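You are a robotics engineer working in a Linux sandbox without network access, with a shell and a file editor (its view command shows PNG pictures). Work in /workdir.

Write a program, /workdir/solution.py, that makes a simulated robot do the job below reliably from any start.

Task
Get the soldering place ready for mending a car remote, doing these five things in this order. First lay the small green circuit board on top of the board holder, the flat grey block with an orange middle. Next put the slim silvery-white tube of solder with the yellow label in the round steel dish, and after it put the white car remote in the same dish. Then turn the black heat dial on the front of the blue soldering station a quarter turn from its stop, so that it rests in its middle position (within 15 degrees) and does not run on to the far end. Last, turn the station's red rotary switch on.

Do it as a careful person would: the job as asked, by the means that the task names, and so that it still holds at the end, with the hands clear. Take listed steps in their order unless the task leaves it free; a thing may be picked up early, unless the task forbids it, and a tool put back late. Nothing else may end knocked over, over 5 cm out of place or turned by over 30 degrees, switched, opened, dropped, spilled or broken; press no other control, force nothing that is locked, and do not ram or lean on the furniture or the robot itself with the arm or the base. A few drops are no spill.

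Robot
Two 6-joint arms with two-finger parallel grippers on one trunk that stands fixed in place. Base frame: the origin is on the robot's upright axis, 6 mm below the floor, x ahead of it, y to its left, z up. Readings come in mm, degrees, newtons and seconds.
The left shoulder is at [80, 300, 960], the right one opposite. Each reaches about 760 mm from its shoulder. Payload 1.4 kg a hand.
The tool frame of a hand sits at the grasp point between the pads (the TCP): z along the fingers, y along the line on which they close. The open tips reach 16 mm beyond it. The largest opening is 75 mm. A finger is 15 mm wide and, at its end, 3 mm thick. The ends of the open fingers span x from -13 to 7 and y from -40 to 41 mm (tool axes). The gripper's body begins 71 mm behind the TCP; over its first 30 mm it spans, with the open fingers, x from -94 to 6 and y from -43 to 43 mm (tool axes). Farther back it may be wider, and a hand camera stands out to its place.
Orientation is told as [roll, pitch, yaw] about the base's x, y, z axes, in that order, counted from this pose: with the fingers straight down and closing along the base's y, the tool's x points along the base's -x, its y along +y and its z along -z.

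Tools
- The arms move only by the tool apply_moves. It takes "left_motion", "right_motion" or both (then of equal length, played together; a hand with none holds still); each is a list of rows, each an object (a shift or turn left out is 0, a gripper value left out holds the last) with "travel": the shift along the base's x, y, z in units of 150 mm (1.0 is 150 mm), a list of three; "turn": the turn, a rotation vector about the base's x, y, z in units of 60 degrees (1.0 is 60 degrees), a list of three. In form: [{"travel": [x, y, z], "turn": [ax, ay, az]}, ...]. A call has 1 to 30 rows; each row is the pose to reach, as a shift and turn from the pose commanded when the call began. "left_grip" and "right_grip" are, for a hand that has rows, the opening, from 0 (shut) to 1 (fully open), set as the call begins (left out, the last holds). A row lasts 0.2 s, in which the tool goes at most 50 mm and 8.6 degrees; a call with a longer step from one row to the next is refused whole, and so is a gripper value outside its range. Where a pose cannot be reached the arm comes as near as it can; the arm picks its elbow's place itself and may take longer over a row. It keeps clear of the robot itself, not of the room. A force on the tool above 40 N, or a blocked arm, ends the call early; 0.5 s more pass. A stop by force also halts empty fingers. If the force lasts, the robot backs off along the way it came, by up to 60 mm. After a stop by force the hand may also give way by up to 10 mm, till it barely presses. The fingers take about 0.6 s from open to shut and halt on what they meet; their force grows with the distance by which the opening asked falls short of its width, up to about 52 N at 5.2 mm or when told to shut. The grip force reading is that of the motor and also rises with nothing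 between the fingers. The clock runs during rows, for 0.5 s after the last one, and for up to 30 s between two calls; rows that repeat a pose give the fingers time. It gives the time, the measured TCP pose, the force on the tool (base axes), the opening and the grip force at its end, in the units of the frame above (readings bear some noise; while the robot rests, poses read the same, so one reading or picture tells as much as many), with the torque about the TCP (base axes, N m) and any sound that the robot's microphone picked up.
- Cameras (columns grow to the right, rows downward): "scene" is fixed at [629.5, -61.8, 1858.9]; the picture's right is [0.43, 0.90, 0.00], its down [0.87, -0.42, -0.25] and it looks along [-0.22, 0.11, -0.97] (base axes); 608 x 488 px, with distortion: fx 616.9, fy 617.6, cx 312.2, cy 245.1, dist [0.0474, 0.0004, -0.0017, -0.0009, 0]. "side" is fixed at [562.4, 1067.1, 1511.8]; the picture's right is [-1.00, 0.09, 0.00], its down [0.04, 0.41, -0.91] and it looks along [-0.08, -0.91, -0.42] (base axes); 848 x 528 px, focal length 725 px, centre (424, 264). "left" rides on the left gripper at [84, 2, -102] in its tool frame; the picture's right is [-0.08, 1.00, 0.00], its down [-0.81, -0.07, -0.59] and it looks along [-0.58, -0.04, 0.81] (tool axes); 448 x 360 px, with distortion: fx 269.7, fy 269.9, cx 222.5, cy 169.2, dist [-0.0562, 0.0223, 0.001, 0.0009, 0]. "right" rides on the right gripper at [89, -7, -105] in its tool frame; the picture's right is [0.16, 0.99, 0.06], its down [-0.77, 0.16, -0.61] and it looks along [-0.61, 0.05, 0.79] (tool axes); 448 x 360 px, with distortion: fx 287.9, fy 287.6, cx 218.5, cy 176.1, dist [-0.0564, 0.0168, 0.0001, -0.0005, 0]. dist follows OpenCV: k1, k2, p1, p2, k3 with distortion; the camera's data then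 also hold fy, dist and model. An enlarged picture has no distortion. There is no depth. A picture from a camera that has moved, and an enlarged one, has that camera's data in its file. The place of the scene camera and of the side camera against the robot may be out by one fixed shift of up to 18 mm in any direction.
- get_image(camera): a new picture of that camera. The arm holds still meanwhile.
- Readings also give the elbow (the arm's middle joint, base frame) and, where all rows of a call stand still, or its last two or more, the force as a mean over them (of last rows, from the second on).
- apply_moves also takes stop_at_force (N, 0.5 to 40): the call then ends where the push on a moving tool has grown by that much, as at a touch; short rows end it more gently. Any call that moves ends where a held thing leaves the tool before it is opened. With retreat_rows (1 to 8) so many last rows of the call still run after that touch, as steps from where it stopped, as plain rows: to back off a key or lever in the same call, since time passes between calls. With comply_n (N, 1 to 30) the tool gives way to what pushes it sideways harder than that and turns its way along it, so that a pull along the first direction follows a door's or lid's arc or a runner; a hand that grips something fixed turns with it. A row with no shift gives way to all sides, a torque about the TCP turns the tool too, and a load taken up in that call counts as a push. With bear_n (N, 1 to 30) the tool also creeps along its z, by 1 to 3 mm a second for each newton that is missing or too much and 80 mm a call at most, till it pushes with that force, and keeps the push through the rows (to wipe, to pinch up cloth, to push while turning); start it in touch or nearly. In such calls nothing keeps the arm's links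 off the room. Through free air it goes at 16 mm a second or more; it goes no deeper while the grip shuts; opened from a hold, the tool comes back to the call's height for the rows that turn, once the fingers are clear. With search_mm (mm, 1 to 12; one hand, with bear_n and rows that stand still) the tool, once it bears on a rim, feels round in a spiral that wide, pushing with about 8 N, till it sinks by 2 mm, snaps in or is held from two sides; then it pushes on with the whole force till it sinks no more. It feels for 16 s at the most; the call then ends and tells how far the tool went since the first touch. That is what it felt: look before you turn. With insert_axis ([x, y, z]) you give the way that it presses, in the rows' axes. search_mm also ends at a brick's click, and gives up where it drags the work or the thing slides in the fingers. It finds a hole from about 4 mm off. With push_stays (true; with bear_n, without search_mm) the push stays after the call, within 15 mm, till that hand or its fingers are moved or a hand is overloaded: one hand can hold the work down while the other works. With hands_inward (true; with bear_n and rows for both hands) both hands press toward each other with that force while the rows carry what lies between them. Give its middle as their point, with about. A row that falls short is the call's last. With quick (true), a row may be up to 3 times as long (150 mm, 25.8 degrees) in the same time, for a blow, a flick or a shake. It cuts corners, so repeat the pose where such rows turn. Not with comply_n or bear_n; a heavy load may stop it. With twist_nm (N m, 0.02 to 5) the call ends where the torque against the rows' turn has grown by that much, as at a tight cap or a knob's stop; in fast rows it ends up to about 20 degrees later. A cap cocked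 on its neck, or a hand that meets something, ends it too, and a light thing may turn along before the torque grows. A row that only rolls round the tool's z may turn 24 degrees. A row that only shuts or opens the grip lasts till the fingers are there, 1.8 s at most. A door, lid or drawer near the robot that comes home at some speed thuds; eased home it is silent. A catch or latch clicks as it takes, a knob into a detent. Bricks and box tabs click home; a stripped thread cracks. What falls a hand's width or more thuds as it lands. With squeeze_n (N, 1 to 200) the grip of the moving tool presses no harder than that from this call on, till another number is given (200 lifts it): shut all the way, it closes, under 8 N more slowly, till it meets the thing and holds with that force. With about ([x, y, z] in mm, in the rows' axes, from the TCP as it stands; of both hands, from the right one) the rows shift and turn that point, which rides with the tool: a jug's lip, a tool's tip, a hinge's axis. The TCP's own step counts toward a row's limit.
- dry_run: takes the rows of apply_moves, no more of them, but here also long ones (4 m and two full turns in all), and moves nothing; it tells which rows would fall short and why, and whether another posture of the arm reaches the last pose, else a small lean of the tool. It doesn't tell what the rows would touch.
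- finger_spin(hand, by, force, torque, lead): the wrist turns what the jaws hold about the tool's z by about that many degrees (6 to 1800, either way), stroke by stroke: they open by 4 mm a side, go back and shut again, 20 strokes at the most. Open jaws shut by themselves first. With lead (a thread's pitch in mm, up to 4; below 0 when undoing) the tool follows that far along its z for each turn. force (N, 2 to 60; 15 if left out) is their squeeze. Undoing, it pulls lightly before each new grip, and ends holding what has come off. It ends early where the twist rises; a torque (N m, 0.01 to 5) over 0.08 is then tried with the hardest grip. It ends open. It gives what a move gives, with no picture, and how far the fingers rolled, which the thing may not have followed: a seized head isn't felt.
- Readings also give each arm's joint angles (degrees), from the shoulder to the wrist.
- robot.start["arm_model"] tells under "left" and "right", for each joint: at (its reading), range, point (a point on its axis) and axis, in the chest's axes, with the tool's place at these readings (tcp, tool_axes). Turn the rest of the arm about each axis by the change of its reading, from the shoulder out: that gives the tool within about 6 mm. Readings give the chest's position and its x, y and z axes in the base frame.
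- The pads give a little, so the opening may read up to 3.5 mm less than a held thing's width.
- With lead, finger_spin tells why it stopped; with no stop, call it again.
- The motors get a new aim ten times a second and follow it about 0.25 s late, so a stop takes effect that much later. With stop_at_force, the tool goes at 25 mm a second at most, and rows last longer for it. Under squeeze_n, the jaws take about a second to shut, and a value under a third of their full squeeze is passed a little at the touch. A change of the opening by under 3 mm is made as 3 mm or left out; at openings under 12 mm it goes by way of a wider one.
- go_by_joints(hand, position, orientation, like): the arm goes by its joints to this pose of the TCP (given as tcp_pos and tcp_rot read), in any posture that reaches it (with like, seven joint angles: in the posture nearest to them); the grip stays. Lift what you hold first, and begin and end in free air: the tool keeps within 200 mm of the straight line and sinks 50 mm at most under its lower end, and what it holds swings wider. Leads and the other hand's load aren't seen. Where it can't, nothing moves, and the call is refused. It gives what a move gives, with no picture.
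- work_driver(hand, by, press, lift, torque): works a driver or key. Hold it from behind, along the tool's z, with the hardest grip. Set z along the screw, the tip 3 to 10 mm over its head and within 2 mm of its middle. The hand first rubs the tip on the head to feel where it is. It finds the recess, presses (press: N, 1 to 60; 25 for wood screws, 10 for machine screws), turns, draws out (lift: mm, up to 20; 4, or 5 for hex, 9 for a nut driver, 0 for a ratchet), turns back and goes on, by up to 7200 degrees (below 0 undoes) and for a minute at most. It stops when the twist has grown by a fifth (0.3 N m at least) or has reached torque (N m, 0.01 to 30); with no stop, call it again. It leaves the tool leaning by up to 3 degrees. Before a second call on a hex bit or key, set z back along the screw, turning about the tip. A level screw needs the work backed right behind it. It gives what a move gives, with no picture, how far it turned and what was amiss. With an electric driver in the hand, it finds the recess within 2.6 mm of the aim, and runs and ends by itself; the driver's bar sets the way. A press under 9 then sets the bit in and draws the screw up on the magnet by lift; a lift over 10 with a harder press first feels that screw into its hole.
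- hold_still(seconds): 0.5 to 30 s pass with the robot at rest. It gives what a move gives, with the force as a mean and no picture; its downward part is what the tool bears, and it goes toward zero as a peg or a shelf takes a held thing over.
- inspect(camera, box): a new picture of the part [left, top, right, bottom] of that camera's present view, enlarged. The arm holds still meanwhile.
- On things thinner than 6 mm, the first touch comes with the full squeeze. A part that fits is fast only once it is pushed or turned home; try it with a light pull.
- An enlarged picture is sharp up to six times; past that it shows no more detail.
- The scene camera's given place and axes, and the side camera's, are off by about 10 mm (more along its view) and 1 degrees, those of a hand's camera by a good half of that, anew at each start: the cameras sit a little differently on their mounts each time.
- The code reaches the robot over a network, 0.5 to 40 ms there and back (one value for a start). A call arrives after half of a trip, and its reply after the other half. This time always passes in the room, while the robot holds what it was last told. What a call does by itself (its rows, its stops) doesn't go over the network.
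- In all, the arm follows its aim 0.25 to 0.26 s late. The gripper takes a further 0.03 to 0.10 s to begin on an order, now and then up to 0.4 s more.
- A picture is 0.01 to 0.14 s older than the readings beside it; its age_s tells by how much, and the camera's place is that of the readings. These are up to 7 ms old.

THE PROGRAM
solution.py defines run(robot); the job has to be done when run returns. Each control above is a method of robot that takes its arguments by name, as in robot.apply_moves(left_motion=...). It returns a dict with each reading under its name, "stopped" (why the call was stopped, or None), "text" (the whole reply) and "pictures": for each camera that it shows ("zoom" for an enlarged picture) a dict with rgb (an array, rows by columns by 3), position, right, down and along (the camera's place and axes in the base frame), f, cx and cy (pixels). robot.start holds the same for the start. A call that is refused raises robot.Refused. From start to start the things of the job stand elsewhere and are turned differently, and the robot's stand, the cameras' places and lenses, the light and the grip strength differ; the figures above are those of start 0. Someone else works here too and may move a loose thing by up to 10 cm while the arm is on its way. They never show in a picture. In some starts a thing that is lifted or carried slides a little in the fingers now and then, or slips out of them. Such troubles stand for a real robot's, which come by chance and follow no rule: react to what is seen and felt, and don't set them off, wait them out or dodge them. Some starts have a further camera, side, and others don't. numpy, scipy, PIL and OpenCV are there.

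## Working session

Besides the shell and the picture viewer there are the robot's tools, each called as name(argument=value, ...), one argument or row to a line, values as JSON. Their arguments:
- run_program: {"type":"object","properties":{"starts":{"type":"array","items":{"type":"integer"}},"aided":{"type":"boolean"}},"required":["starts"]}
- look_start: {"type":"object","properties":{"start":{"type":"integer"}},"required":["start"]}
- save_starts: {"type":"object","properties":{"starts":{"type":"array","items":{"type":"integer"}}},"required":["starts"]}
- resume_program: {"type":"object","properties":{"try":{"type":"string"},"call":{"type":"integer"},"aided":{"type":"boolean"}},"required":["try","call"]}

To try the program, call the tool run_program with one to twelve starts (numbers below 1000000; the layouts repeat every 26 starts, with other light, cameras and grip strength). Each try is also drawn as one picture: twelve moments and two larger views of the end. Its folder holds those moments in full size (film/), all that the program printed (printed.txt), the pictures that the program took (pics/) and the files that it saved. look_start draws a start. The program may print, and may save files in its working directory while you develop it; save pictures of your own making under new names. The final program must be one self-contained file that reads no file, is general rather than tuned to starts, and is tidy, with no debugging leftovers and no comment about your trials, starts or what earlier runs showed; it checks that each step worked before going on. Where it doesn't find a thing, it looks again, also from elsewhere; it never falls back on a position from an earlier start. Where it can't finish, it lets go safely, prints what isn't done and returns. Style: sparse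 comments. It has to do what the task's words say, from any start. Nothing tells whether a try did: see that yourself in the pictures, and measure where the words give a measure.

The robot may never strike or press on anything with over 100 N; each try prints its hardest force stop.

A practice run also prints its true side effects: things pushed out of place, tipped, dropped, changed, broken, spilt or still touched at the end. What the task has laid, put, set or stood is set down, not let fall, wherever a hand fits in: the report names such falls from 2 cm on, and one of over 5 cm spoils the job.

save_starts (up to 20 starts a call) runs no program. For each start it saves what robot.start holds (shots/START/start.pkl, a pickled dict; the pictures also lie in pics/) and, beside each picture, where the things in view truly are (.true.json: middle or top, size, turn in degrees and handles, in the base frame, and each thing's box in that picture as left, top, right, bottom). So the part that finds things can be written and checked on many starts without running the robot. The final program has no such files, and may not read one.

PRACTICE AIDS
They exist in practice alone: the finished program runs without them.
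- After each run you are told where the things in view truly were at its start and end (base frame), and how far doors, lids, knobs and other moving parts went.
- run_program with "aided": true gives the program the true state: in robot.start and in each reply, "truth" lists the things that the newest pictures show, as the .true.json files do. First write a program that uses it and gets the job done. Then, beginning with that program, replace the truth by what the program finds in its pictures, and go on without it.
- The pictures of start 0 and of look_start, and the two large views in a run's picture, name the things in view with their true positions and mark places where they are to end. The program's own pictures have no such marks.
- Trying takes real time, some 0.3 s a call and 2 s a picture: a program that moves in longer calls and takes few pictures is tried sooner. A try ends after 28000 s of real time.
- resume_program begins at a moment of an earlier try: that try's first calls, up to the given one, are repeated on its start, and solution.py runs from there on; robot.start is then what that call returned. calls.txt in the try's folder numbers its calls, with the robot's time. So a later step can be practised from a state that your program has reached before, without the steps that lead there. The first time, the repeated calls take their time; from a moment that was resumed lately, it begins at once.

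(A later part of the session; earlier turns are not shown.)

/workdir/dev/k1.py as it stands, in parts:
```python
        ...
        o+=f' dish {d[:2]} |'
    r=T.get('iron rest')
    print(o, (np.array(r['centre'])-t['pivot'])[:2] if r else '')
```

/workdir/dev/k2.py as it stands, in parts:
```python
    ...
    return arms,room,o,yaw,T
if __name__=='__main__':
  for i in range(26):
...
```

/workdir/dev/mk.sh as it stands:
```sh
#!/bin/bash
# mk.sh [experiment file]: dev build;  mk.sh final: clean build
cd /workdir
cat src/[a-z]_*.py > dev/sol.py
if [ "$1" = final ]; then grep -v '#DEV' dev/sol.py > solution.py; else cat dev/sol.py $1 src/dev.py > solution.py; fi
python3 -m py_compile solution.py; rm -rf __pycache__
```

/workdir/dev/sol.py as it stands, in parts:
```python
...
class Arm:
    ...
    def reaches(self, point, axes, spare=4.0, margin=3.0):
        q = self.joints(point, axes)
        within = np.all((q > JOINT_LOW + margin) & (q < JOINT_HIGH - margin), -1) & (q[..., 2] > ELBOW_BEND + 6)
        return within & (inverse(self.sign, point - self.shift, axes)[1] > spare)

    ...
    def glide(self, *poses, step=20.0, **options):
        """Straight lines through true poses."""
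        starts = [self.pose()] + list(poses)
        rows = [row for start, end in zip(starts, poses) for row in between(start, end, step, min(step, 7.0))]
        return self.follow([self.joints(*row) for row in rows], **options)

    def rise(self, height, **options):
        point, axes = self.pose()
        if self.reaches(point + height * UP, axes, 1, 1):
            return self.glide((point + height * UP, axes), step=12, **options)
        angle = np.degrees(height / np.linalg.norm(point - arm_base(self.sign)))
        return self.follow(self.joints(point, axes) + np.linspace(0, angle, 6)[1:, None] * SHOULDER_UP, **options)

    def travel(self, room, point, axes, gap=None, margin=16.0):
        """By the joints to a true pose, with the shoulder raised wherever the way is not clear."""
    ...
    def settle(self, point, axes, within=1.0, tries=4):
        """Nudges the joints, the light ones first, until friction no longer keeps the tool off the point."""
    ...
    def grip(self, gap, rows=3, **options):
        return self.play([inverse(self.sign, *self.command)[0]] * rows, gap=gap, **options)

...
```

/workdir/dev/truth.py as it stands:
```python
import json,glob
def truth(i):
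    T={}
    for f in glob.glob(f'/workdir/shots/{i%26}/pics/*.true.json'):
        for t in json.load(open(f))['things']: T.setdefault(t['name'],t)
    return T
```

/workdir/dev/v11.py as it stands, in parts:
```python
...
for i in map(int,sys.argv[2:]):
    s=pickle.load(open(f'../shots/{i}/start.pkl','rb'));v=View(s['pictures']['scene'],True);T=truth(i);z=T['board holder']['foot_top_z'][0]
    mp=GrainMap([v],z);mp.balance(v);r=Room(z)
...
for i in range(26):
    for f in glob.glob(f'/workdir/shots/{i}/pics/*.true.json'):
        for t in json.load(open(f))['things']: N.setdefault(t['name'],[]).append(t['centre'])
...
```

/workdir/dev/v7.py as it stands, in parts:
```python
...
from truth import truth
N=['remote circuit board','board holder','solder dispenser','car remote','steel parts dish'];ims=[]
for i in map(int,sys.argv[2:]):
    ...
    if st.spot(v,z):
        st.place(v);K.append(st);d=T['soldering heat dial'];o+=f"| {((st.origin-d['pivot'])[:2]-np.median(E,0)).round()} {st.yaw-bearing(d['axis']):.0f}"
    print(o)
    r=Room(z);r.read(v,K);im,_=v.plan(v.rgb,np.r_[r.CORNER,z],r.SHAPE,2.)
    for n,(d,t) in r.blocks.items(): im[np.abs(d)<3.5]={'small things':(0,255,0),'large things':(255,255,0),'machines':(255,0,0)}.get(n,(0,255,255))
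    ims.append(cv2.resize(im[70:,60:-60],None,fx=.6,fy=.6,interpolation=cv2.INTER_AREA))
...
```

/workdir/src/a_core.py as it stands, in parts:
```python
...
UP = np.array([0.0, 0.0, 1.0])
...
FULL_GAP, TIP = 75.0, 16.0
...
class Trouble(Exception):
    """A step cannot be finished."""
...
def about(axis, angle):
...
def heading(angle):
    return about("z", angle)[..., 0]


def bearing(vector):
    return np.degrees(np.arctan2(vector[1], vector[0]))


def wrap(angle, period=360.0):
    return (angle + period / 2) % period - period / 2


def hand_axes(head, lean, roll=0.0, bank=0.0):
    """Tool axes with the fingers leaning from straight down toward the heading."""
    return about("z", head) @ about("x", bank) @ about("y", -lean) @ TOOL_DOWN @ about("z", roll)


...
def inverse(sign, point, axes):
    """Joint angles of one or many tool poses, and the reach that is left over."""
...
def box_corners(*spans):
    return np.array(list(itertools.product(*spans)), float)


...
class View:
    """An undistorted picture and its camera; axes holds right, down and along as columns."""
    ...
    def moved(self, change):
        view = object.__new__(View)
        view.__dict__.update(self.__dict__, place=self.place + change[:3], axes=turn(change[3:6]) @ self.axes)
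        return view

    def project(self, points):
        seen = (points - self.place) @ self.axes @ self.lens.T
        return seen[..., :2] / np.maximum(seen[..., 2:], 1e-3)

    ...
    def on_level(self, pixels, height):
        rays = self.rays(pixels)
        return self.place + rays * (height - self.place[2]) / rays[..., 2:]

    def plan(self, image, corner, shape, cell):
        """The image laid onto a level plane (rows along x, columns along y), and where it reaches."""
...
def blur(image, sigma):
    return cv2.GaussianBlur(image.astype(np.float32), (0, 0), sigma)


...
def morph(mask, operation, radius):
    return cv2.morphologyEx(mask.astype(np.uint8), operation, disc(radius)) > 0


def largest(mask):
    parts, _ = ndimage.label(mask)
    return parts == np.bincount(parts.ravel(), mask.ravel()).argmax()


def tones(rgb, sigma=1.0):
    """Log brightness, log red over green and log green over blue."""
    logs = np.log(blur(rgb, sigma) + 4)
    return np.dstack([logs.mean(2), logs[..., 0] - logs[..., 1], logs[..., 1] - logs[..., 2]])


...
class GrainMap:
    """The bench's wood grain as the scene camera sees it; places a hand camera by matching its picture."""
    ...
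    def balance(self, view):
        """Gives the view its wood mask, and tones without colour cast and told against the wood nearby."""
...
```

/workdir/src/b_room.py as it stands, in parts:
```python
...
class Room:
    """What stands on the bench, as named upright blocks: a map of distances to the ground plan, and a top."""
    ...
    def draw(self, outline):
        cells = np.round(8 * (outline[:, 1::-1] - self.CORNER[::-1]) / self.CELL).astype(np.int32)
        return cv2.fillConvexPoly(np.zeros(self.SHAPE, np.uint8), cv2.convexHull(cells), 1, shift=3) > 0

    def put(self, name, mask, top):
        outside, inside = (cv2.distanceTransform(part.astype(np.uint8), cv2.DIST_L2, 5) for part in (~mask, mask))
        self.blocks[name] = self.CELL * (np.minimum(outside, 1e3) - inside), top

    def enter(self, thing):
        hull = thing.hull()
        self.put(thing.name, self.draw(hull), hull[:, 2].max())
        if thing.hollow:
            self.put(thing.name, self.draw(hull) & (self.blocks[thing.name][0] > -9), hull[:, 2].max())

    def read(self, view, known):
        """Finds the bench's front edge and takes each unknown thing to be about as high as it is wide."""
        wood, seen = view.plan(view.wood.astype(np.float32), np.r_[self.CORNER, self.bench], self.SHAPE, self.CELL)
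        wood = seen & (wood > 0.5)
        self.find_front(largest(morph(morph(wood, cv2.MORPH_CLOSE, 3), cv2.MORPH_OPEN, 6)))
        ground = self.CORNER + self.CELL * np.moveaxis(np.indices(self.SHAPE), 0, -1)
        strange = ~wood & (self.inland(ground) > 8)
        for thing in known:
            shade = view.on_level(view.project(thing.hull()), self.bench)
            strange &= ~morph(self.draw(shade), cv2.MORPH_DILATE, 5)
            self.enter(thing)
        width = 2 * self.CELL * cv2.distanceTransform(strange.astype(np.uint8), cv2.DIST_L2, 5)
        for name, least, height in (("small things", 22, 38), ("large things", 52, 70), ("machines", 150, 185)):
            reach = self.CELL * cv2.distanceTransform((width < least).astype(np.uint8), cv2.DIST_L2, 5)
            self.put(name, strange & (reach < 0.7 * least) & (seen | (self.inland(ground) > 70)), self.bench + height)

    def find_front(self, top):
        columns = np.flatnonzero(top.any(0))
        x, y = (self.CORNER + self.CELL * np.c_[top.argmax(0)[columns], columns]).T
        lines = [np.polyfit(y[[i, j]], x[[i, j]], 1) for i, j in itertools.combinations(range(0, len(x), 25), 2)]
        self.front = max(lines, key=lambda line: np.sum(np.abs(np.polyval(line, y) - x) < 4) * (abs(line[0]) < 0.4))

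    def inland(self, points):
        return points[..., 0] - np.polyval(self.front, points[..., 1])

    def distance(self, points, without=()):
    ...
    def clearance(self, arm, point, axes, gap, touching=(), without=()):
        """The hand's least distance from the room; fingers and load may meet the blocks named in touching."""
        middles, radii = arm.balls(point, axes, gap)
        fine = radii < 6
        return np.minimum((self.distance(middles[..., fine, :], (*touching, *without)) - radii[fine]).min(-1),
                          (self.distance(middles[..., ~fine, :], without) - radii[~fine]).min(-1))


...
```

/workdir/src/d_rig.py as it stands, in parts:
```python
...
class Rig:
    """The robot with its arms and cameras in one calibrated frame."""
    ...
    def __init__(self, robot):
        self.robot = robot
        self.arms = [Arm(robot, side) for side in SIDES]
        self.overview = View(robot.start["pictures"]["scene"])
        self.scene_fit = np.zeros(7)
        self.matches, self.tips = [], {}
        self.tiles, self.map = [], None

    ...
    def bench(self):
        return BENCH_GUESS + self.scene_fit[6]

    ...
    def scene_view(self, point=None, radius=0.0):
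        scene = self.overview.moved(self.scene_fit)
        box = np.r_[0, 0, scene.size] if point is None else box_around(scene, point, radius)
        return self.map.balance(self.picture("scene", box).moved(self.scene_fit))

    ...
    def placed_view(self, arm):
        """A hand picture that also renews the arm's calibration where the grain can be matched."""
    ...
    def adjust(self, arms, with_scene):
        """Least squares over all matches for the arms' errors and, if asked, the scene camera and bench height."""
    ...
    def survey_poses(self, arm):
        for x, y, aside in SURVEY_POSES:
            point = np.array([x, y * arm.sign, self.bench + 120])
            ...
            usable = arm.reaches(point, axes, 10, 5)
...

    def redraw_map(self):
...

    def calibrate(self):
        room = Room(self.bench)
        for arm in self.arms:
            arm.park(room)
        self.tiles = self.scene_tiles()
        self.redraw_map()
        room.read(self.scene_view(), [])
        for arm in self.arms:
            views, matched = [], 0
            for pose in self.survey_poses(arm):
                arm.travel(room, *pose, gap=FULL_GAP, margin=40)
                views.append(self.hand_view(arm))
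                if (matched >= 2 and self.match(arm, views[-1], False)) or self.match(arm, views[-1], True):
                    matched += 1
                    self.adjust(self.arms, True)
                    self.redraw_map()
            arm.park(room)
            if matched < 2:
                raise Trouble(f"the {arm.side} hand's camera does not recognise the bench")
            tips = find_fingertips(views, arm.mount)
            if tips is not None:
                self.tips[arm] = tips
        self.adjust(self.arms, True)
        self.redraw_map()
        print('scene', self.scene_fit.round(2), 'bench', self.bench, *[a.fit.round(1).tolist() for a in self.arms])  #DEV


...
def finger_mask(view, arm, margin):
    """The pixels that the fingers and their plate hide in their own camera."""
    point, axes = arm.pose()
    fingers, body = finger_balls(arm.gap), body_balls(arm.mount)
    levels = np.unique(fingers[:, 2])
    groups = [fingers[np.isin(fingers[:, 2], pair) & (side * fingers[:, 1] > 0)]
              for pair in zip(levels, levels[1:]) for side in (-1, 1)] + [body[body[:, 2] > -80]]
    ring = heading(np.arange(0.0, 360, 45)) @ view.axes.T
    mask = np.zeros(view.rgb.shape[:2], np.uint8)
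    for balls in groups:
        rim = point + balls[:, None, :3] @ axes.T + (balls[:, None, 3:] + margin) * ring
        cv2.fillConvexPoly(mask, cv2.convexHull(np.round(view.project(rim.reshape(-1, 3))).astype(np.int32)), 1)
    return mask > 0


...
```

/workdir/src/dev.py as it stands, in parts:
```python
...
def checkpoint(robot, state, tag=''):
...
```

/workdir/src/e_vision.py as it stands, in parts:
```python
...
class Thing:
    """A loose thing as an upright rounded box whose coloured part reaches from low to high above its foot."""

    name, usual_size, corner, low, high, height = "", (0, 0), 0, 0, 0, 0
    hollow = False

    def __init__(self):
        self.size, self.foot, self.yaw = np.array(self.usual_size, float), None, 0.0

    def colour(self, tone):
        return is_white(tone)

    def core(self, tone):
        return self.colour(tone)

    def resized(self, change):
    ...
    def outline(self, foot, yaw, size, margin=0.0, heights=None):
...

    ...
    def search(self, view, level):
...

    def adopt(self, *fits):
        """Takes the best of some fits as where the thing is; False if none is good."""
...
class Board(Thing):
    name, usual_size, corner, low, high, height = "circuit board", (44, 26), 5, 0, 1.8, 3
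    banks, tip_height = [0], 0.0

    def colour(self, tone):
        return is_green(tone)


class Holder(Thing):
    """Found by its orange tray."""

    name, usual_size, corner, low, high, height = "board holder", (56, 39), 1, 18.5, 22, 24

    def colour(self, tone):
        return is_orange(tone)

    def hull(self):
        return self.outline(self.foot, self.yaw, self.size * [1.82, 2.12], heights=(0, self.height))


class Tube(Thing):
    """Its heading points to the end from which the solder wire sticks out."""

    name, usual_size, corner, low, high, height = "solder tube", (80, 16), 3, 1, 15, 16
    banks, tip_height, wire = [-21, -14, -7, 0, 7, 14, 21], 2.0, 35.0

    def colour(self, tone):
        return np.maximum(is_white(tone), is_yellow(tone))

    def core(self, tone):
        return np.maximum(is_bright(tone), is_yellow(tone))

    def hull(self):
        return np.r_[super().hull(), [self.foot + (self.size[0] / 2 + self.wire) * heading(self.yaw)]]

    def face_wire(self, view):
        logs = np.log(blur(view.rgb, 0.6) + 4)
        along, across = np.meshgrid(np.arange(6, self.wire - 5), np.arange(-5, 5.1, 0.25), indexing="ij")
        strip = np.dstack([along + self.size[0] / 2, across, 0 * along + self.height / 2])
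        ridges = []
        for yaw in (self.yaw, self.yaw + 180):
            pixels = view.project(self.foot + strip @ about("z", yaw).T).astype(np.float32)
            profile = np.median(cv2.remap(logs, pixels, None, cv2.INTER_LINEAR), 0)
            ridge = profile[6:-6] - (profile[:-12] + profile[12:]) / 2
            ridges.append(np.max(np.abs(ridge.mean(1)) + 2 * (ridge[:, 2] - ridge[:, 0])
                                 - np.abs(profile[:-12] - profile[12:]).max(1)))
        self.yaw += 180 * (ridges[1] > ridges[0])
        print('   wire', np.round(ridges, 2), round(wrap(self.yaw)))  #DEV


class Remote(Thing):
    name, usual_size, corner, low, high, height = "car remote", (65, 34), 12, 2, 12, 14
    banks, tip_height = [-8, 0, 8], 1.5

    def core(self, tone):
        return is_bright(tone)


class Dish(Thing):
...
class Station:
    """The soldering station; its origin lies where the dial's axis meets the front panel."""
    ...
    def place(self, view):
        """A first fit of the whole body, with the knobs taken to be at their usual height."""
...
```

View /tmp/a.png

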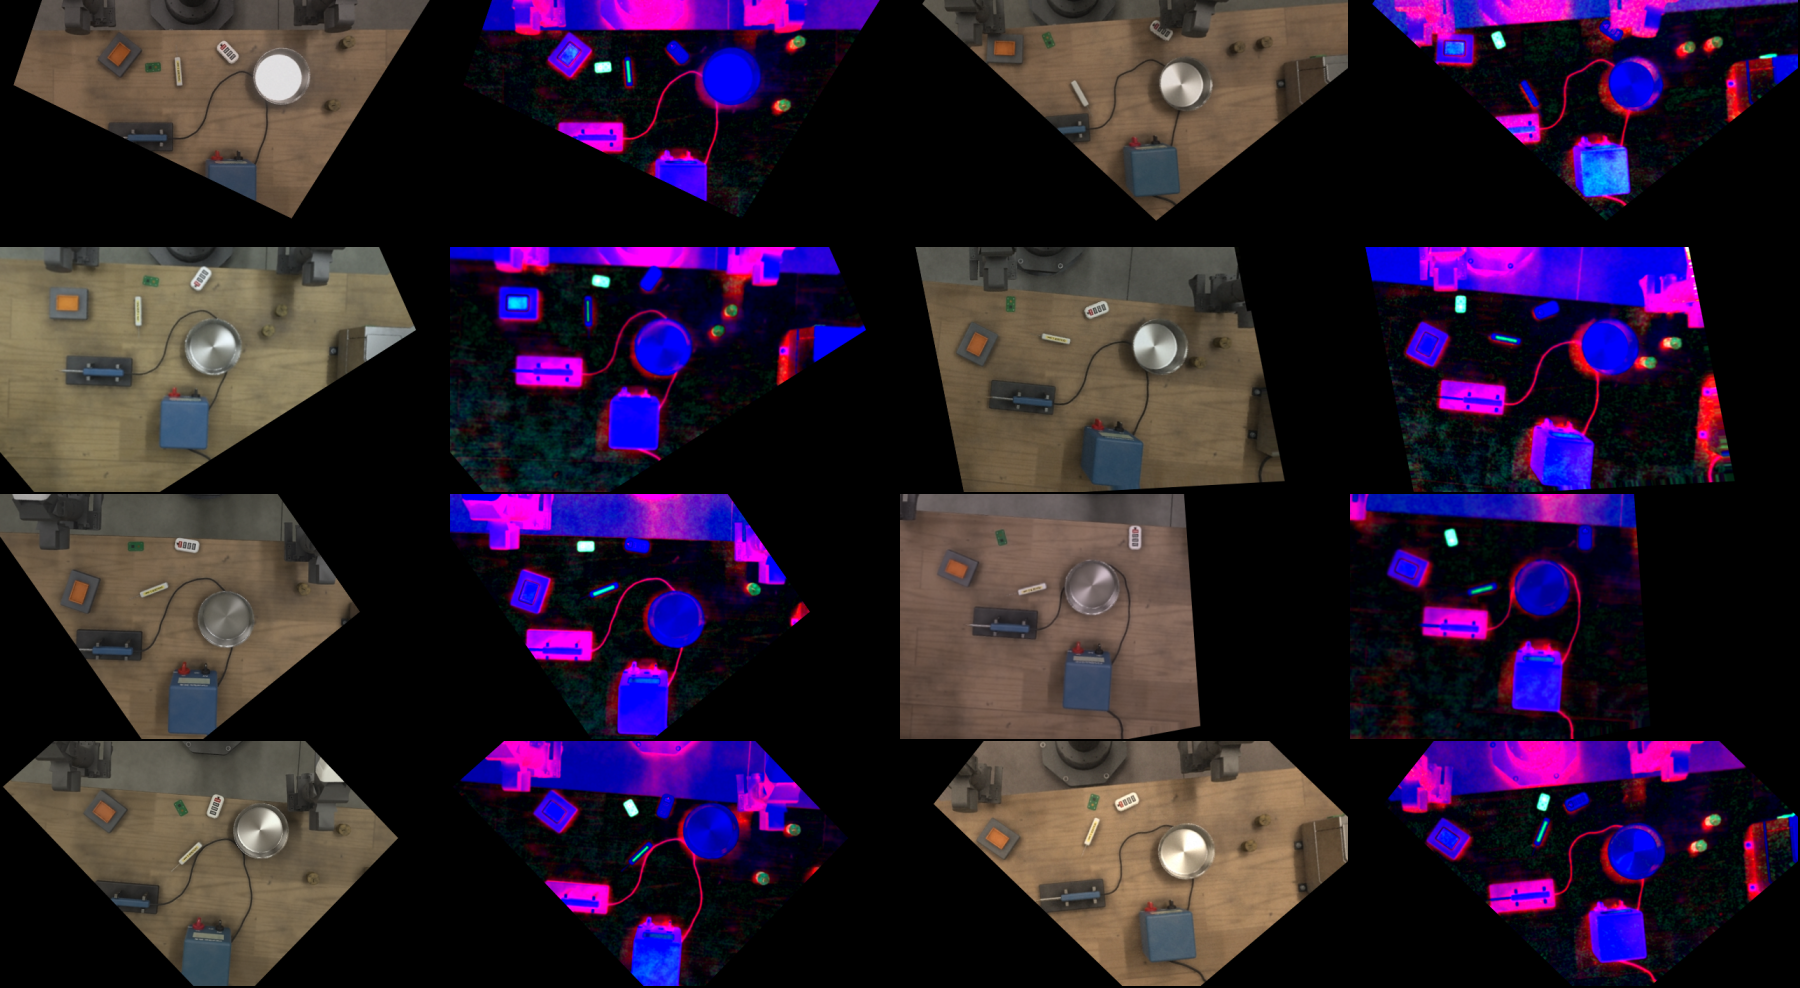

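```bash
cd /workdir && python3 - <<'E'
import re
p='src/b_room.py';s=open(p).read()
a=s.index('    def read(self, view, known):');b=s.index('    def find_front')
s=s[:a]+'''    def read(self, view, known):
        """Finds the bench's front edge and takes each unknown thing to be about as high as it is wide."""
        layers = np.dstack([tones(view.rgb), view.wood]).astype(np.float32)
        layers, seen = view.plan(layers, np.r_[self.CORNER, self.bench], self.SHAPE, self.CELL)
        wood = seen & (layers[..., 3] > 0.5)
        top = largest(morph(morph(wood, cv2.MORPH_CLOSE, 3), cv2.MORPH_OPEN, 6))
        self.find_front(top)
        dark = blur(layers[..., 0] * top, 70) / (blur(top, 70) + 1e-6) - layers[..., 0]
        yellow = blur(layers[..., 2] - layers[..., 1], 1.5)
        inland = self.inland(self.CORNER + self.CELL * np.moveaxis(np.indices(self.SHAPE), 0, -1))
        strange = seen & (inland > 8) & (~wood | (dark > 0.33) | (yellow > np.median(yellow[top]) + 0.1))
        strange, unseen = morph(strange, cv2.MORPH_CLOSE, 3), ~seen & (inland > 70)
        for thing in known:
            hull = thing.hull()
            height = np.ptp(hull[:, 2])
            self.enter(thing)
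            strange &= ~morph(self.draw(view.on_level(view.project(hull), self.bench)), cv2.MORPH_DILATE, 3 + height / 8)
            unseen &= self.blocks[thing.name][0] > 2 * height
        strange |= unseen
        width = 2 * self.CELL * cv2.distanceTransform(strange.astype(np.uint8), cv2.DIST_L2, 5)
        for name, least, height in (("leads", 4, 5), ("small things", 22, 38), ("large things", 52, 70), ("machines", 120, 185)):
            reach = self.CELL * cv2.distanceTransform((width < least).astype(np.uint8), cv2.DIST_L2, 5)
            self.put(name, strange & (reach < 0.7 * least), self.bench + height)

'''+s[b:]
open(p,'w').write(s)
E
sed -i "s/'machines':(255,0,0)}/'machines':(255,0,0),'leads':(255,0,255)}/" dev/v7.py; dev/mk.sh; cd dev; python3 v7.py /tmp/a.png 0 1 3 4 7 9 10 12 14 15 19 23
```

```text
0 | 0.92 0 1 | 0.95 1 0 | 0.97 1 0 | 0.93 5 0 | 0.65 5  | [5. 3.] 1
1 | 0.85 0 0 | 0.95 1 0 | 0.97* 2 0 | 0.86 2 0 | 0.95 4  | [-2.  2.] 1
3 | 0.89 0 -1 | 0.95 2 0 | 0.91 1 0 | 0.91 1 0 | 0.89 4  | [1. 2.] -0
4 | 0.88 0 0 | 0.91 9 0 | 0.73 3 -1 | 0.77 6 -5 | 0.74 11  | [12. -3.] -1
7 | 0.93 0 -1 | 0.95 2 0 | 0.95 3 0 | 0.90 4 1 | 0.85 7  | [5. 2.] 0
9 | 0.97 0 0 | 0.95 6 0 | 0.96 3 0 | 0.77 6 -2 | 0.79 9  | [8. 4.] -1
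10 | 0.88 0 0 | 0.87 4 0 | 0.63 4 0 | 0.95 3 0 | 0.85 7  | [2. 4.] 1
12 | 0.82 0 2 | 0.91 2 -1 | 0.75 2 0 | 0.84 5 0 | 0.92 4  | [ 4. -2.] -0
14 | 0.88 0 -1 | 0.89 1 0 | 0.91 2 0 | 0.89* 4 0 | 0.89 4  | [3. 2.] 0
15 | 0.92 0 0 | 0.91 1 0 | 0.95 1 0 | 0.83 1 0 | 0.91 0  | [3. 1.] -0
19 | 0.78 0 1 | 0.84 1 -1 | 0.95 1 0 | 0.93 3 0 | 0.82 5  | [5. 1.] -1
23 | 0.90 0 0 | 0.94 6 -1 | 0.90* 7 0 | 0.87 13 0 | 0.83 15  | [13. -3.] -1
```

View /tmp/a.png

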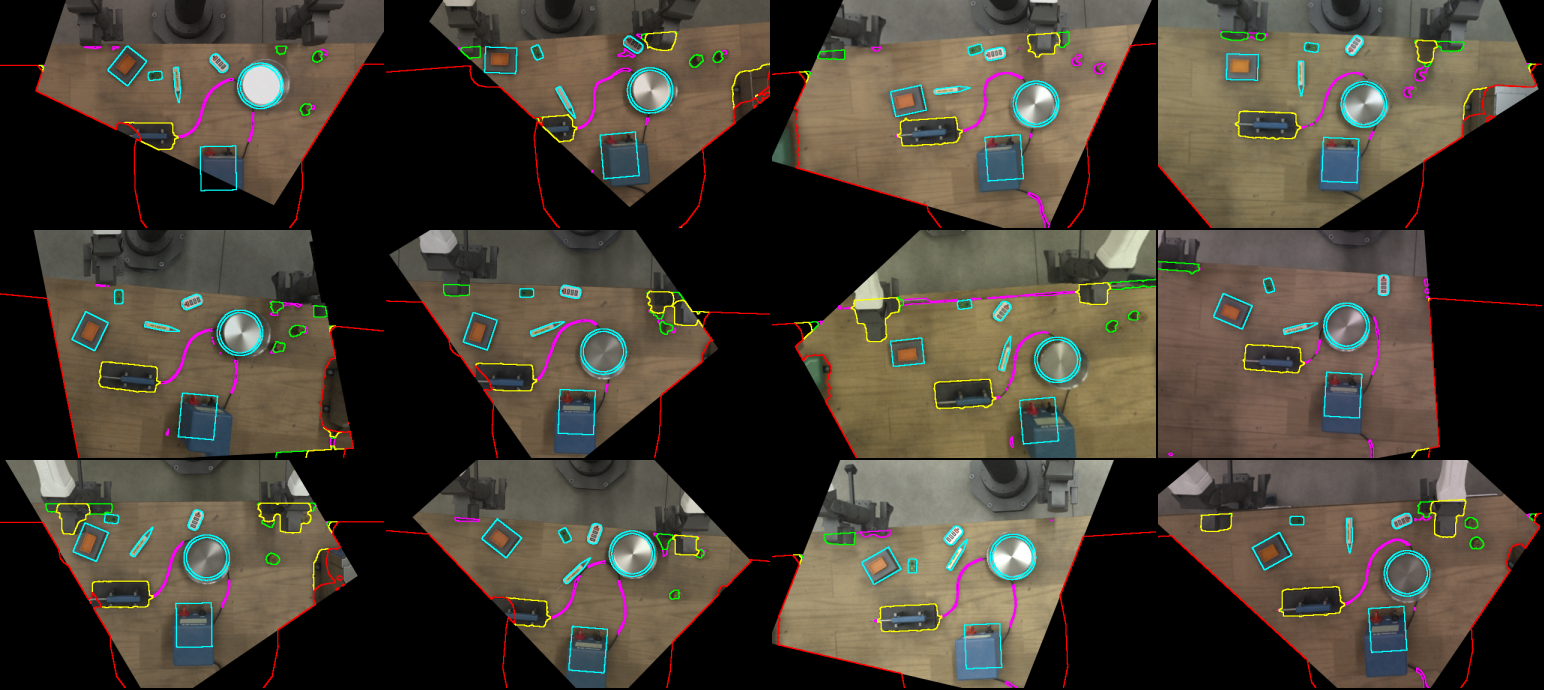

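```bash
cd /workdir && python3 - <<'E'
p='src/b_room.py';s=open(p).read()
s=s.replace("seen & (inland > 8) & (~wood | (dark > 0.33) | (yellow > np.median(yellow[top]) + 0.1))","seen & (inland > 16) & (~wood | (dark > 0.33) | (yellow > np.median(yellow[top]) + 0.08))")
s=s.replace("        strange, unseen = morph(strange, cv2.MORPH_CLOSE, 3), ~seen & (inland > 70)\n","        unseen = ~seen & (inland > 70)\n")
s=s.replace("        strange |= unseen\n","        strange = morph(strange | unseen, cv2.MORPH_CLOSE, 6)\n")
s=s.replace("    def read(self, view, known):","    def read(self, view, known=()):")
open(p,'w').write(s)
p='src/d_rig.py';s=open(p).read()
s=s.replace("room.read(self.scene_view(), [])","room.read(self.scene_view())")
s=s.replace('''for side in (-1, 1)] + [body[body[:, 2] > -80]]
''','''for side in (-1, 1)] + [body[body[:, 2] > -80], arm.load]
''').replace("    for balls in groups:\n","    for balls in filter(len, groups):\n").replace("The pixels that the fingers and their plate hide in their own camera.","The pixels that the fingers, their plate and their load hide in their own camera.")
s=s.replace('''        self.adjust(self.arms, True)
        self.redraw_map()
        print('scene', self.scene_fit.round(2), 'bench', self.bench, *[a.fit.round(1).tolist() for a in self.arms])  #DEV
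''','''        self.adjust(self.arms, True)
        self.redraw_map()
        print('scene', self.scene_fit.round(2), 'bench', self.bench, *[a.fit.round(1).tolist() for a in self.arms])  #DEV
''')
open(p,'w').write(s)
p='src/e_vision.py';s=open(p).read()
s=s.replace('''    hollow = False

    def __init__(self):
        self.size, self.foot''','''    hollow, wire = False, 0.0

    def __init__(self):
        self.size, self.foot''')
s=s.replace("    banks, tip_height = [0], 0.0\n","    turns, banks, tip_height, press = [0, 90, 180, 270], [0], 0.0, 3.5\n")
s=s.replace("    banks, tip_height, wire = [-21, -14, -7, 0, 7, 14, 21], 2.0, 35.0\n","    turns, banks, tip_height, press, wire = [0, 180], range(-32, 33, 8), 1.5, 1.0, 35.0\n")
s=s.replace("    banks, tip_height = [-8, 0, 8], 1.5\n","    turns, banks, tip_height, press = [0, 180], [-6, 0, 6], 1.0, 0.5\n")
open(p,'w').write(s)
E
cat > src/f_place.py <<'E'

# ---------------------------------------------------------------- knowing the workplace

class Workplace:
    """Where the things are, and the room that they leave."""

    def __init__(self, rig):
        self.rig, self.room = rig, Room(rig.bench)
        self.station, self.dish, self.holder = Station(), Dish(), Holder()
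        self.board, self.tube, self.remote = Board(), Tube(), Remote()
        self.loose = [self.dish, self.holder, self.board, self.tube, self.remote]
        self.stowed, self.closeups = {}, {}

    def park(self):
        for arm in self.rig.arms:
            arm.park(self.room)

    def survey(self, *wanted):
        """Looks over the bench with the arms out of the way; gives the things that it found."""
        self.park()
        overview, station = self.rig.scene_view(), self.station
        self.room = Room(self.rig.bench)
        self.room.read(overview)
        if station.spot(overview, self.rig.bench):
            station.place(overview)
        if station.origin is not None:
            self.room.enter(station)
        found = [station] if station.origin is not None else []
        for thing in self.loose:
            if thing not in self.stowed and self.find(thing, overview, thing in wanted):
                self.room.enter(thing)
                found.append(thing)
        self.room.read(overview, found)
        self.enter_stowed()
        return found

    def enter_stowed(self):
        for thing, (base, offset) in self.stowed.items():
            thing.foot = base.foot + offset
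            self.room.enter(thing)

    def aside(self, thing, point):
        """How far a point is, on the ground plan, from a thing that the room knows."""
        return self.room.distance(point * [1, 1, 0], {"bench", *self.room.blocks} - {thing.name})

    def in_dish(self, point):
        return self.dish.name in self.room.blocks and np.linalg.norm((point - self.dish.foot)[:2]) < self.dish.size[0] / 2

    def plausible(self, thing, point):
        if self.room.inland(point) < -5 or self.aside(self.station, point) < 0:
            return False
        return thing in (self.dish, self.board) or not self.in_dish(point)

    def level_at(self, thing, point):
        on_holder = thing not in (self.holder, self.dish) and self.aside(self.holder, point) < 0
        return self.rig.bench + on_holder * self.holder.low

    def find(self, thing, overview, closely):
        fits = [fit for fit in thing.search(overview, self.rig.bench) if self.plausible(thing, fit.foot)]
        if thing.foot is not None:
            again = thing.fit(overview, thing.foot, thing.yaw)
            if self.plausible(thing, again.foot):
                if not closely and again.quality > 0.55 and np.linalg.norm(again.foot - thing.foot) < 5:
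                    return True
                fits.append(again)
        for guess in sorted((fit for fit in fits if fit.quality > 0.3), key=lambda fit: -fit.quality)[:3]:
            view = self.rig.scene_view(guess.foot, thing.size[0] / 2 + 50)
            foot = np.r_[guess.foot[:2], self.level_at(thing, guess.foot)]
            if thing.adopt(thing.fit(view, foot, guess.yaw, sized=thing is self.holder)):
                if thing.wire:
                    thing.face_wire(view)
                self.closeups[thing] = view
                return True
        return False

    def recognise(self, thing, view):
        """Looks for a thing anywhere in a view."""
        fits = [fit for fit in thing.search(view, self.rig.bench) if self.plausible(thing, fit.foot)]
        if not thing.adopt(*fits):
            return False
        self.room.enter(thing)
        self.enter_stowed()
        return True

    def hand_views(self):
        """Pictures from the hands as they tour the bench."""
        for arm in self.rig.arms:
            for pose in self.rig.survey_poses(arm):
                arm.travel(self.room, *pose, gap=FULL_GAP, margin=40)
                yield self.rig.placed_view(arm)
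            arm.park(self.room)

    def seek(self, thing):
        if not any(self.recognise(thing, view) for view in self.hand_views()):
            raise Trouble(f"the {thing.name} is nowhere to be seen")
        self.park()


# ---------------------------------------------------------------- moving things

Spots = namedtuple("Spots", "feet yaws costs hover")


class Mover:
    """Moves one thing, pinched from above. A hold is a tool pose in the thing's own frame."""

    HOVER, PLAY, SQUEEZE, GOOD = 45.0, 16.0, 30.0, 70.0

    def __init__(self, place, thing):
        self.place, self.rig, self.thing = place, place.rig, thing
        turned, lean, bank = box_corners(thing.turns, range(-30, 49, 6), thing.banks).T
        self.axes = hand_axes(turned, lean, 0 * lean, bank)
        self.widths = np.where(turned % 180 == 0, thing.size[1], thing.size[0])
        self.awkward = 0.25 * np.abs(lean) + 0.04 * bank ** 2 + 0.5 * np.abs(bank) + 20 * (turned % 180 > 0)
        x, y, z = self.axes[:, 2].T
        tip_height = thing.tip_height + np.maximum(7 * x, -6 * x) + (self.widths / 2 + 3) * np.abs(y)
        pad = thing.height / 2 * UP + np.clip(60 * x / thing.height, -4.5, 4.5)[:, None] * self.axes[..., 0]
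        self.points = pad + ((tip_height - pad[:, 2]) / z - TIP)[:, None] * self.axes[..., 2]
        self.turned, self.arm, self.hold = turned, None, 0

    def pose(self, foot, yaw, hold):
        return foot + (about("z", yaw) @ self.points[hold][..., None])[..., 0], about("z", yaw) @ self.axes[hold]

    def costs(self, spots, play):
        """What it costs to hold the thing at each spot, by arm, spot and hold."""
        point, axes = self.pose(spots.feet[:, None], spots.yaws[:, None], slice(None))
        costs = np.full((2,) + point.shape[:2], np.inf)
        for arm, cost in zip(self.rig.arms, costs):
            usable = arm.reaches(point - 4 * UP, axes) & arm.reaches(point + spots.hover * UP, axes)
            for width in np.unique(self.widths):
                some = usable & (self.widths == width)
                clear, free = (self.place.room.clearance(arm, point[some], axes[some], width + play, touching, [self.thing.name])
                               for touching in (["bench", "leads", Tube.name, Holder.name], ["bench"]))
                stretch = np.maximum(30 - inverse(arm.sign, point[some], axes[some])[1], 0)
                cost[some] = (0.5 * stretch + 2 * np.maximum(12 - clear, 0) + 25 * np.maximum(3 - clear, 0)
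                              + 4 * np.clip(3 - free, 0, 6) * (play == self.PLAY))
        return costs + spots.costs[:, None] + self.awkward / 2

    def here(self):
        return Spots(self.thing.foot[None], np.array([self.thing.yaw]), np.zeros(1), self.HOVER)

    def spots_on(self, base):
        if base is None:
            return self.bench_spots()
        if base.hollow:
            return self.dish_spots(base)
        return Spots(np.array([base.foot + (base.height + 1.5) * UP] * 2), base.yaw + np.array([0.0, 180]), np.zeros(2), 28.0)

    def dish_spots(self, dish):
        """For each heading, the place on the dish's floor that is most clear of the wall and of what lies there."""
        thing, yaws = self.thing, np.arange(0.0, 360, 15)
        others = [other for other, (base, _) in self.place.stowed.items() if base is dish]
        if not others:
            across = heading(yaws + 90)
            feet = dish.foot - thing.wire / 2 * heading(yaws) + 6 * np.sign(across[:, :1] + 0.01) * across
            return Spots(feet + dish.floor * UP, yaws, 0 * yaws, dish.height + 8.0)
        offsets = box_corners(range(-44, 45, 2), range(-44, 45, 2), [0])
        rim = np.r_[thing.outline(np.zeros(3), 0, thing.size, heights=(0,)),
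                    box_corners([-12, 0, 12], [-thing.size[1] / 2 - 5, thing.size[1] / 2 + 5], [0])]
        rims = offsets[:, None] + (rim @ about("z", -yaws))[:, None]
        margins = [dish.floor_radius + 2 - np.linalg.norm(rims, axis=-1)] + [self.place.aside(other, dish.foot + rims) for other in others]
        margins = np.min(margins, (0, -1))
        feet = dish.foot + offsets[margins.argmax(1)] + dish.floor * UP
        return Spots(feet, yaws, 4 * (margins.max() - margins.max(1)), dish.height + 8.0)

    def bench_spots(self):
        room = self.place.room
        feet = box_corners(range(360, 621, 20), range(-240, 241, 20), [room.bench])
        space = np.minimum(room.distance(feet, ["bench", self.thing.name]), room.inland(feet))
        costs = 3 * np.maximum(self.thing.size[0] / 2 + self.thing.wire / 2 + 10 - space, 0)
        chosen = []
        for k in np.argsort(costs + 0.05 * (feet[:, 0] + np.abs(feet[:, 1]))):
            if len(chosen) < 8 and all(np.linalg.norm(feet[k] - feet[other]) > 50 for other in chosen):
                chosen.append(k)
        index, yaws = box_corners(chosen, range(0, 360, 30)).T
        return Spots(feet[index.astype(int)], yaws, costs[index.astype(int)], 25.0)

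    def plan(self, base):
        """Chooses arm and hold. Gives None, or a spot where the thing must be put down for a new grasp."""
        start, end = self.costs(self.here(), self.PLAY)[:, 0], self.costs(self.spots_on(base), 6).min(1)
        total, relay = start + end, None
        if total.min() > self.GOOD:
            spots = self.bench_spots()
            halfway = self.costs(spots._replace(hover=self.HOVER), self.PLAY)
            both = start[:, None] + halfway + (halfway + end[:, None]).min((0, 2))[:, None]
            print('   relay', both.min().round(), 'direct', total.min().round())  #DEV
            if both.min() + 20 < total.min():
                k = both.min((0, 2)).argmin()
                total, relay = both[:, k], Spots(spots.feet[k:k + 1], spots.yaws[k:k + 1], np.zeros(1), spots.hover)
        if total.min() > 6 * self.GOOD:
            raise Trouble(f"no arm can take the {self.thing.name} to the {base.name}")
        side, self.hold = np.unravel_index(total.argmin(), total.shape)
        self.arm = self.rig.arms[side]
        print('plan', self.thing.name, self.arm.side, 'cost', total.min().round(), 'turned', self.turned[self.hold], 'z', self.axes[self.hold][:, 2].round(2), relay)  #DEV
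        return relay

    def holding(self):
        return not self.arm.adrift and -6 < self.arm.gap - self.widths[self.hold] < 4

    def pick(self):
        arm, thing, room = self.arm, self.thing, self.place.room
        point, axes = self.pose(thing.foot, thing.yaw, self.hold)
        if not arm.travel(room, point + self.HOVER * UP, axes, gap=FULL_GAP):
            return False
        foot, yaw = thing.foot, thing.yaw
        if not thing.adopt(thing.fit(self.rig.placed_view(arm), foot, yaw)):
            return False
        if np.linalg.norm(thing.foot - foot) > 12 or abs(thing.yaw - yaw) > 15:
            return False
        point, axes = self.pose(thing.foot, thing.yaw, self.hold)
        above = point + (thing.height + 6) * UP
        if not arm.glide((above, axes), step=10, gap=self.widths[self.hold] + self.PLAY):
            return False
        arm.settle(above, axes, 1.5, 2)
        if not arm.glide((point - thing.press * UP, axes), step=5) or np.linalg.norm(arm.pose()[0] - point) > 7:
            print('   blocked', (arm.pose()[0] - point).round(1))  #DEV
            return False
        print('   down', (arm.pose()[0] - point).round(1))  #DEV
        arm.grip(0, 7, squeeze_n=self.SQUEEZE)
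        print('   shut', arm.gap, (arm.pose()[0] - point).round(1))  #DEV
        if self.holding():
            hull = (thing.hull() - point) @ axes
            arm.load = np.insert(np.r_[hull, (hull + hull.mean(0)) / 2], 3, 1.0, 1)
            del room.blocks[thing.name]
            arm.rise(24)
        if not self.holding():
            self.awkward += 15 * (self.turned == self.turned[self.hold])
        return self.holding()

    def carry(self, spots):
        """Takes the thing to just above the best of some spots; gives that spot, or None."""
        costs = self.costs(spots, 6)[self.rig.arms.index(self.arm), :, self.hold]
        print('   carry cost', costs.min().round())  #DEV
        if costs.min() > 6 * self.GOOD:
            return None
        spot = spots.feet[costs.argmin()], spots.yaws[costs.argmin()]
        point, axes = self.pose(*spot, self.hold)
        return spot if self.arm.travel(self.place.room, point + spots.hover * UP, axes, margin=12) else None

    def carry_to(self, base):
        """Carries the thing over its base and follows the base if that has been moved."""
        start = self.arm.pose()
        for _ in range(4):
            spot, foot, yaw = self.carry(self.spots_on(base)), base.foot, base.yaw
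            if spot is None:
                return None
            view = self.rig.placed_view(self.arm)
            if base.adopt(base.fit(view, foot, yaw)) and np.linalg.norm(base.foot - foot) < 12:
                return spot[0] + (0.5 if base.hollow else 1) * (base.foot - foot), spot[1]
            if not self.place.recognise(base, view):
                self.arm.travel(self.place.room, start[0] + 35 * UP, start[1])
                if not (self.holding() and self.place.recognise(base, self.rig.scene_view())):
                    return None
        return None

    def set_down(self, foot, yaw, sink):
        arm = self.arm
        point, axes = self.pose(foot, yaw, self.hold)
        if arm.glide((point + 8 * UP, axes), step=10):
            arm.settle(point + 8 * UP, axes, 1.5, 2)
            arm.glide((point - sink * UP, axes), step=4)
        print('   set down', (arm.pose()[0] - point).round(1), arm.gap)  #DEV
        self.thing.foot, self.thing.yaw = foot, yaw

    def let_go(self):
        arm = self.arm
        arm.load = np.zeros((0, 4))
        arm.grip(max(arm.gap + 9, 14), 4)
        arm.rise(self.rig.bench + 80 - arm.pose()[0][2])

    def move_to(self, base):
        """One attempt, which may end with the thing on the bench. True if it was released on the base."""
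        relay = self.plan(base)
        spot = self.carry_to(base) if self.pick() and relay is None else None
        arrived = spot is not None and self.holding()
        if len(self.arm.load) and self.holding() and not arrived:
            spot = self.carry(relay or self.bench_spots())
        if spot is not None and self.holding():
            self.set_down(*spot, 0 if arrived and not base.hollow else 3)
        self.let_go()
        return arrived

E
cat > dev/e6.py <<'E'
def report(robot, place, things):
    N={'circuit board':'remote circuit board','board holder':'board holder','solder tube':'solder dispenser','car remote':'car remote','steel dish':'steel parts dish'}
    for th in things:
        t=robot.truth.get(N.get(th.name))
        if t and th.foot is not None:
            c=np.r_[t['centre'][:2],t['foot_top_z'][0]]-th.wire/2*heading(t['yaw'])
            print('  truth',th.name,'err',(th.foot-c).round(1),'' if th.hollow else round(wrap(th.yaw-t['yaw'],360 if th.wire else 180),1))
def experiment(robot):
    rig=Rig(robot);rig.calibrate();place=Workplace(rig)
    checkpoint(robot,place,'cal')
    for thing,base in((place.board,place.holder),(place.tube,place.dish),(place.remote,place.dish)):
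        mover=Mover(place,thing)
        for _ in range(4):
            found=place.survey(thing,base);report(robot,place,[thing,base])
            if thing not in found or base not in found: print('missing');break
            if mover.move_to(base):
                place.stowed[thing]=base,thing.foot-base.foot;place.park();rig.scene_view(base.foot,125);report(robot,place,[thing,base]);break
    place.survey(place.dish)
    checkpoint(robot,place,'moved')
E
dev/mk.sh dev/e6.py
cat > dev/p1.py <<'E'
from replay import *
from truth import truth
import sys,time
N=['steel parts dish','board holder','remote circuit board','solder dispenser','car remote']
class Rb:
    def __init__(s,i): s.start=pickle.load(open(f'/workdir/shots/{i}/start.pkl','rb'))
def setup(i):
    T=truth(i);rig=Rig(Rb(i));z=T['board holder']['foot_top_z'][0];rig.scene_fit[6]=z-900;pl=Workplace(rig)
    v=View(rig.robot.start['pictures']['scene'],True);GrainMap([v],z).balance(v);pl.room.read(v);pl.room.blocks={}
    for th,n in zip(pl.loose,N):
        t=T[n];th.yaw=t.get('yaw') or 0.;th.foot=np.r_[t['centre'][:2],z]-th.wire/2*heading(th.yaw);pl.room.enter(th)
    d=T['soldering heat dial'];pl.station.origin=np.array(d['pivot'],float)+[1.5,0,0];pl.station.yaw=bearing(d['axis']);pl.room.enter(pl.station)
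    import json,glob
    m=np.zeros(Room.SHAPE,bool)
    for f in glob.glob(f'/workdir/shots/{i}/pics/*.true.json'):
        for t in json.load(open(f))['things']:
            if 'cylinder' in t['name']: m|=pl.room.draw(np.array(t['centre'])+16*heading(np.arange(0.,360,30)))
            if t['name']=='iron rest': pl.room.put('large things',pl.room.draw(np.array(t['centre'])+box_corners([-88,88],[-38,38],[0])@about('z',t['yaw']).T),z+70)
    pl.room.put('small things',m,z+38)
    return pl
if __name__=='__main__':
  for i in map(int,sys.argv[1:]):
    pl=setup(i);print('==',i);t0=time.time()
    for thing,base in((pl.board,pl.holder),(pl.tube,pl.dish),(pl.remote,pl.dish)):
        m=Mover(pl,thing)
        try:
            for _ in range(3):
                r=m.plan(base)
                if r is None: break
                thing.foot,thing.yaw=r.feet[0],r.yaws[0];pl.room.enter(thing)
        except Trouble as e: print(e);continue
        sp=m.spots_on(base);k=m.costs(sp,6)[pl.rig.arms.index(m.arm),:,m.hold].argmin();thing.foot,thing.yaw=sp.feet[k],sp.yaws[k];pl.stowed[thing]=base,thing.foot-base.foot;pl.enter_stowed()
    print('  t',round(time.time()-t0,1))
E
cd dev; python3 p1.py $(seq 0 25) | sed 's/plan //;s/circuit //;s/solder //;s/car //;s/ None//;s/cost //;s/turned //' | tr '\n' '|' | sed 's/==/\n/g' | tr -s ' '
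```

```text
 0|board right 8.0 0.0 z [ 0.5 0. -0.87]|tube left 17.0 180.0 z [-0.67 0.1 -0.74]|Traceback (most recent call last):
  File "/workdir/dev/p1.py", line 28, in <module>
    r=m.plan(base)
  File "/workdir/dev/sol.py", line 1288, in plan
    start, end = self.costs(self.here(), self.PLAY)[:, 0], self.costs(self.spots_on(base), 6).min(1)
                                                                      ~~~~~~~~~~~~~^^^^^^
  File "/workdir/dev/sol.py", line 1254, in spots_on
    return self.dish_spots(base)
           ~~~~~~~~~~~~~~~^^^^^^
  File "/workdir/dev/sol.py", line 1269, in dish_spots
    margins = [dish.floor_radius + 2 - np.linalg.norm(rims, axis=-1)] + [self.place.aside(other, dish.foot + rims) for other in others]
               ^^^^^^^^^^^^^^^^^
AttributeError: 'Dish' object has no attribute 'floor_radius'
```

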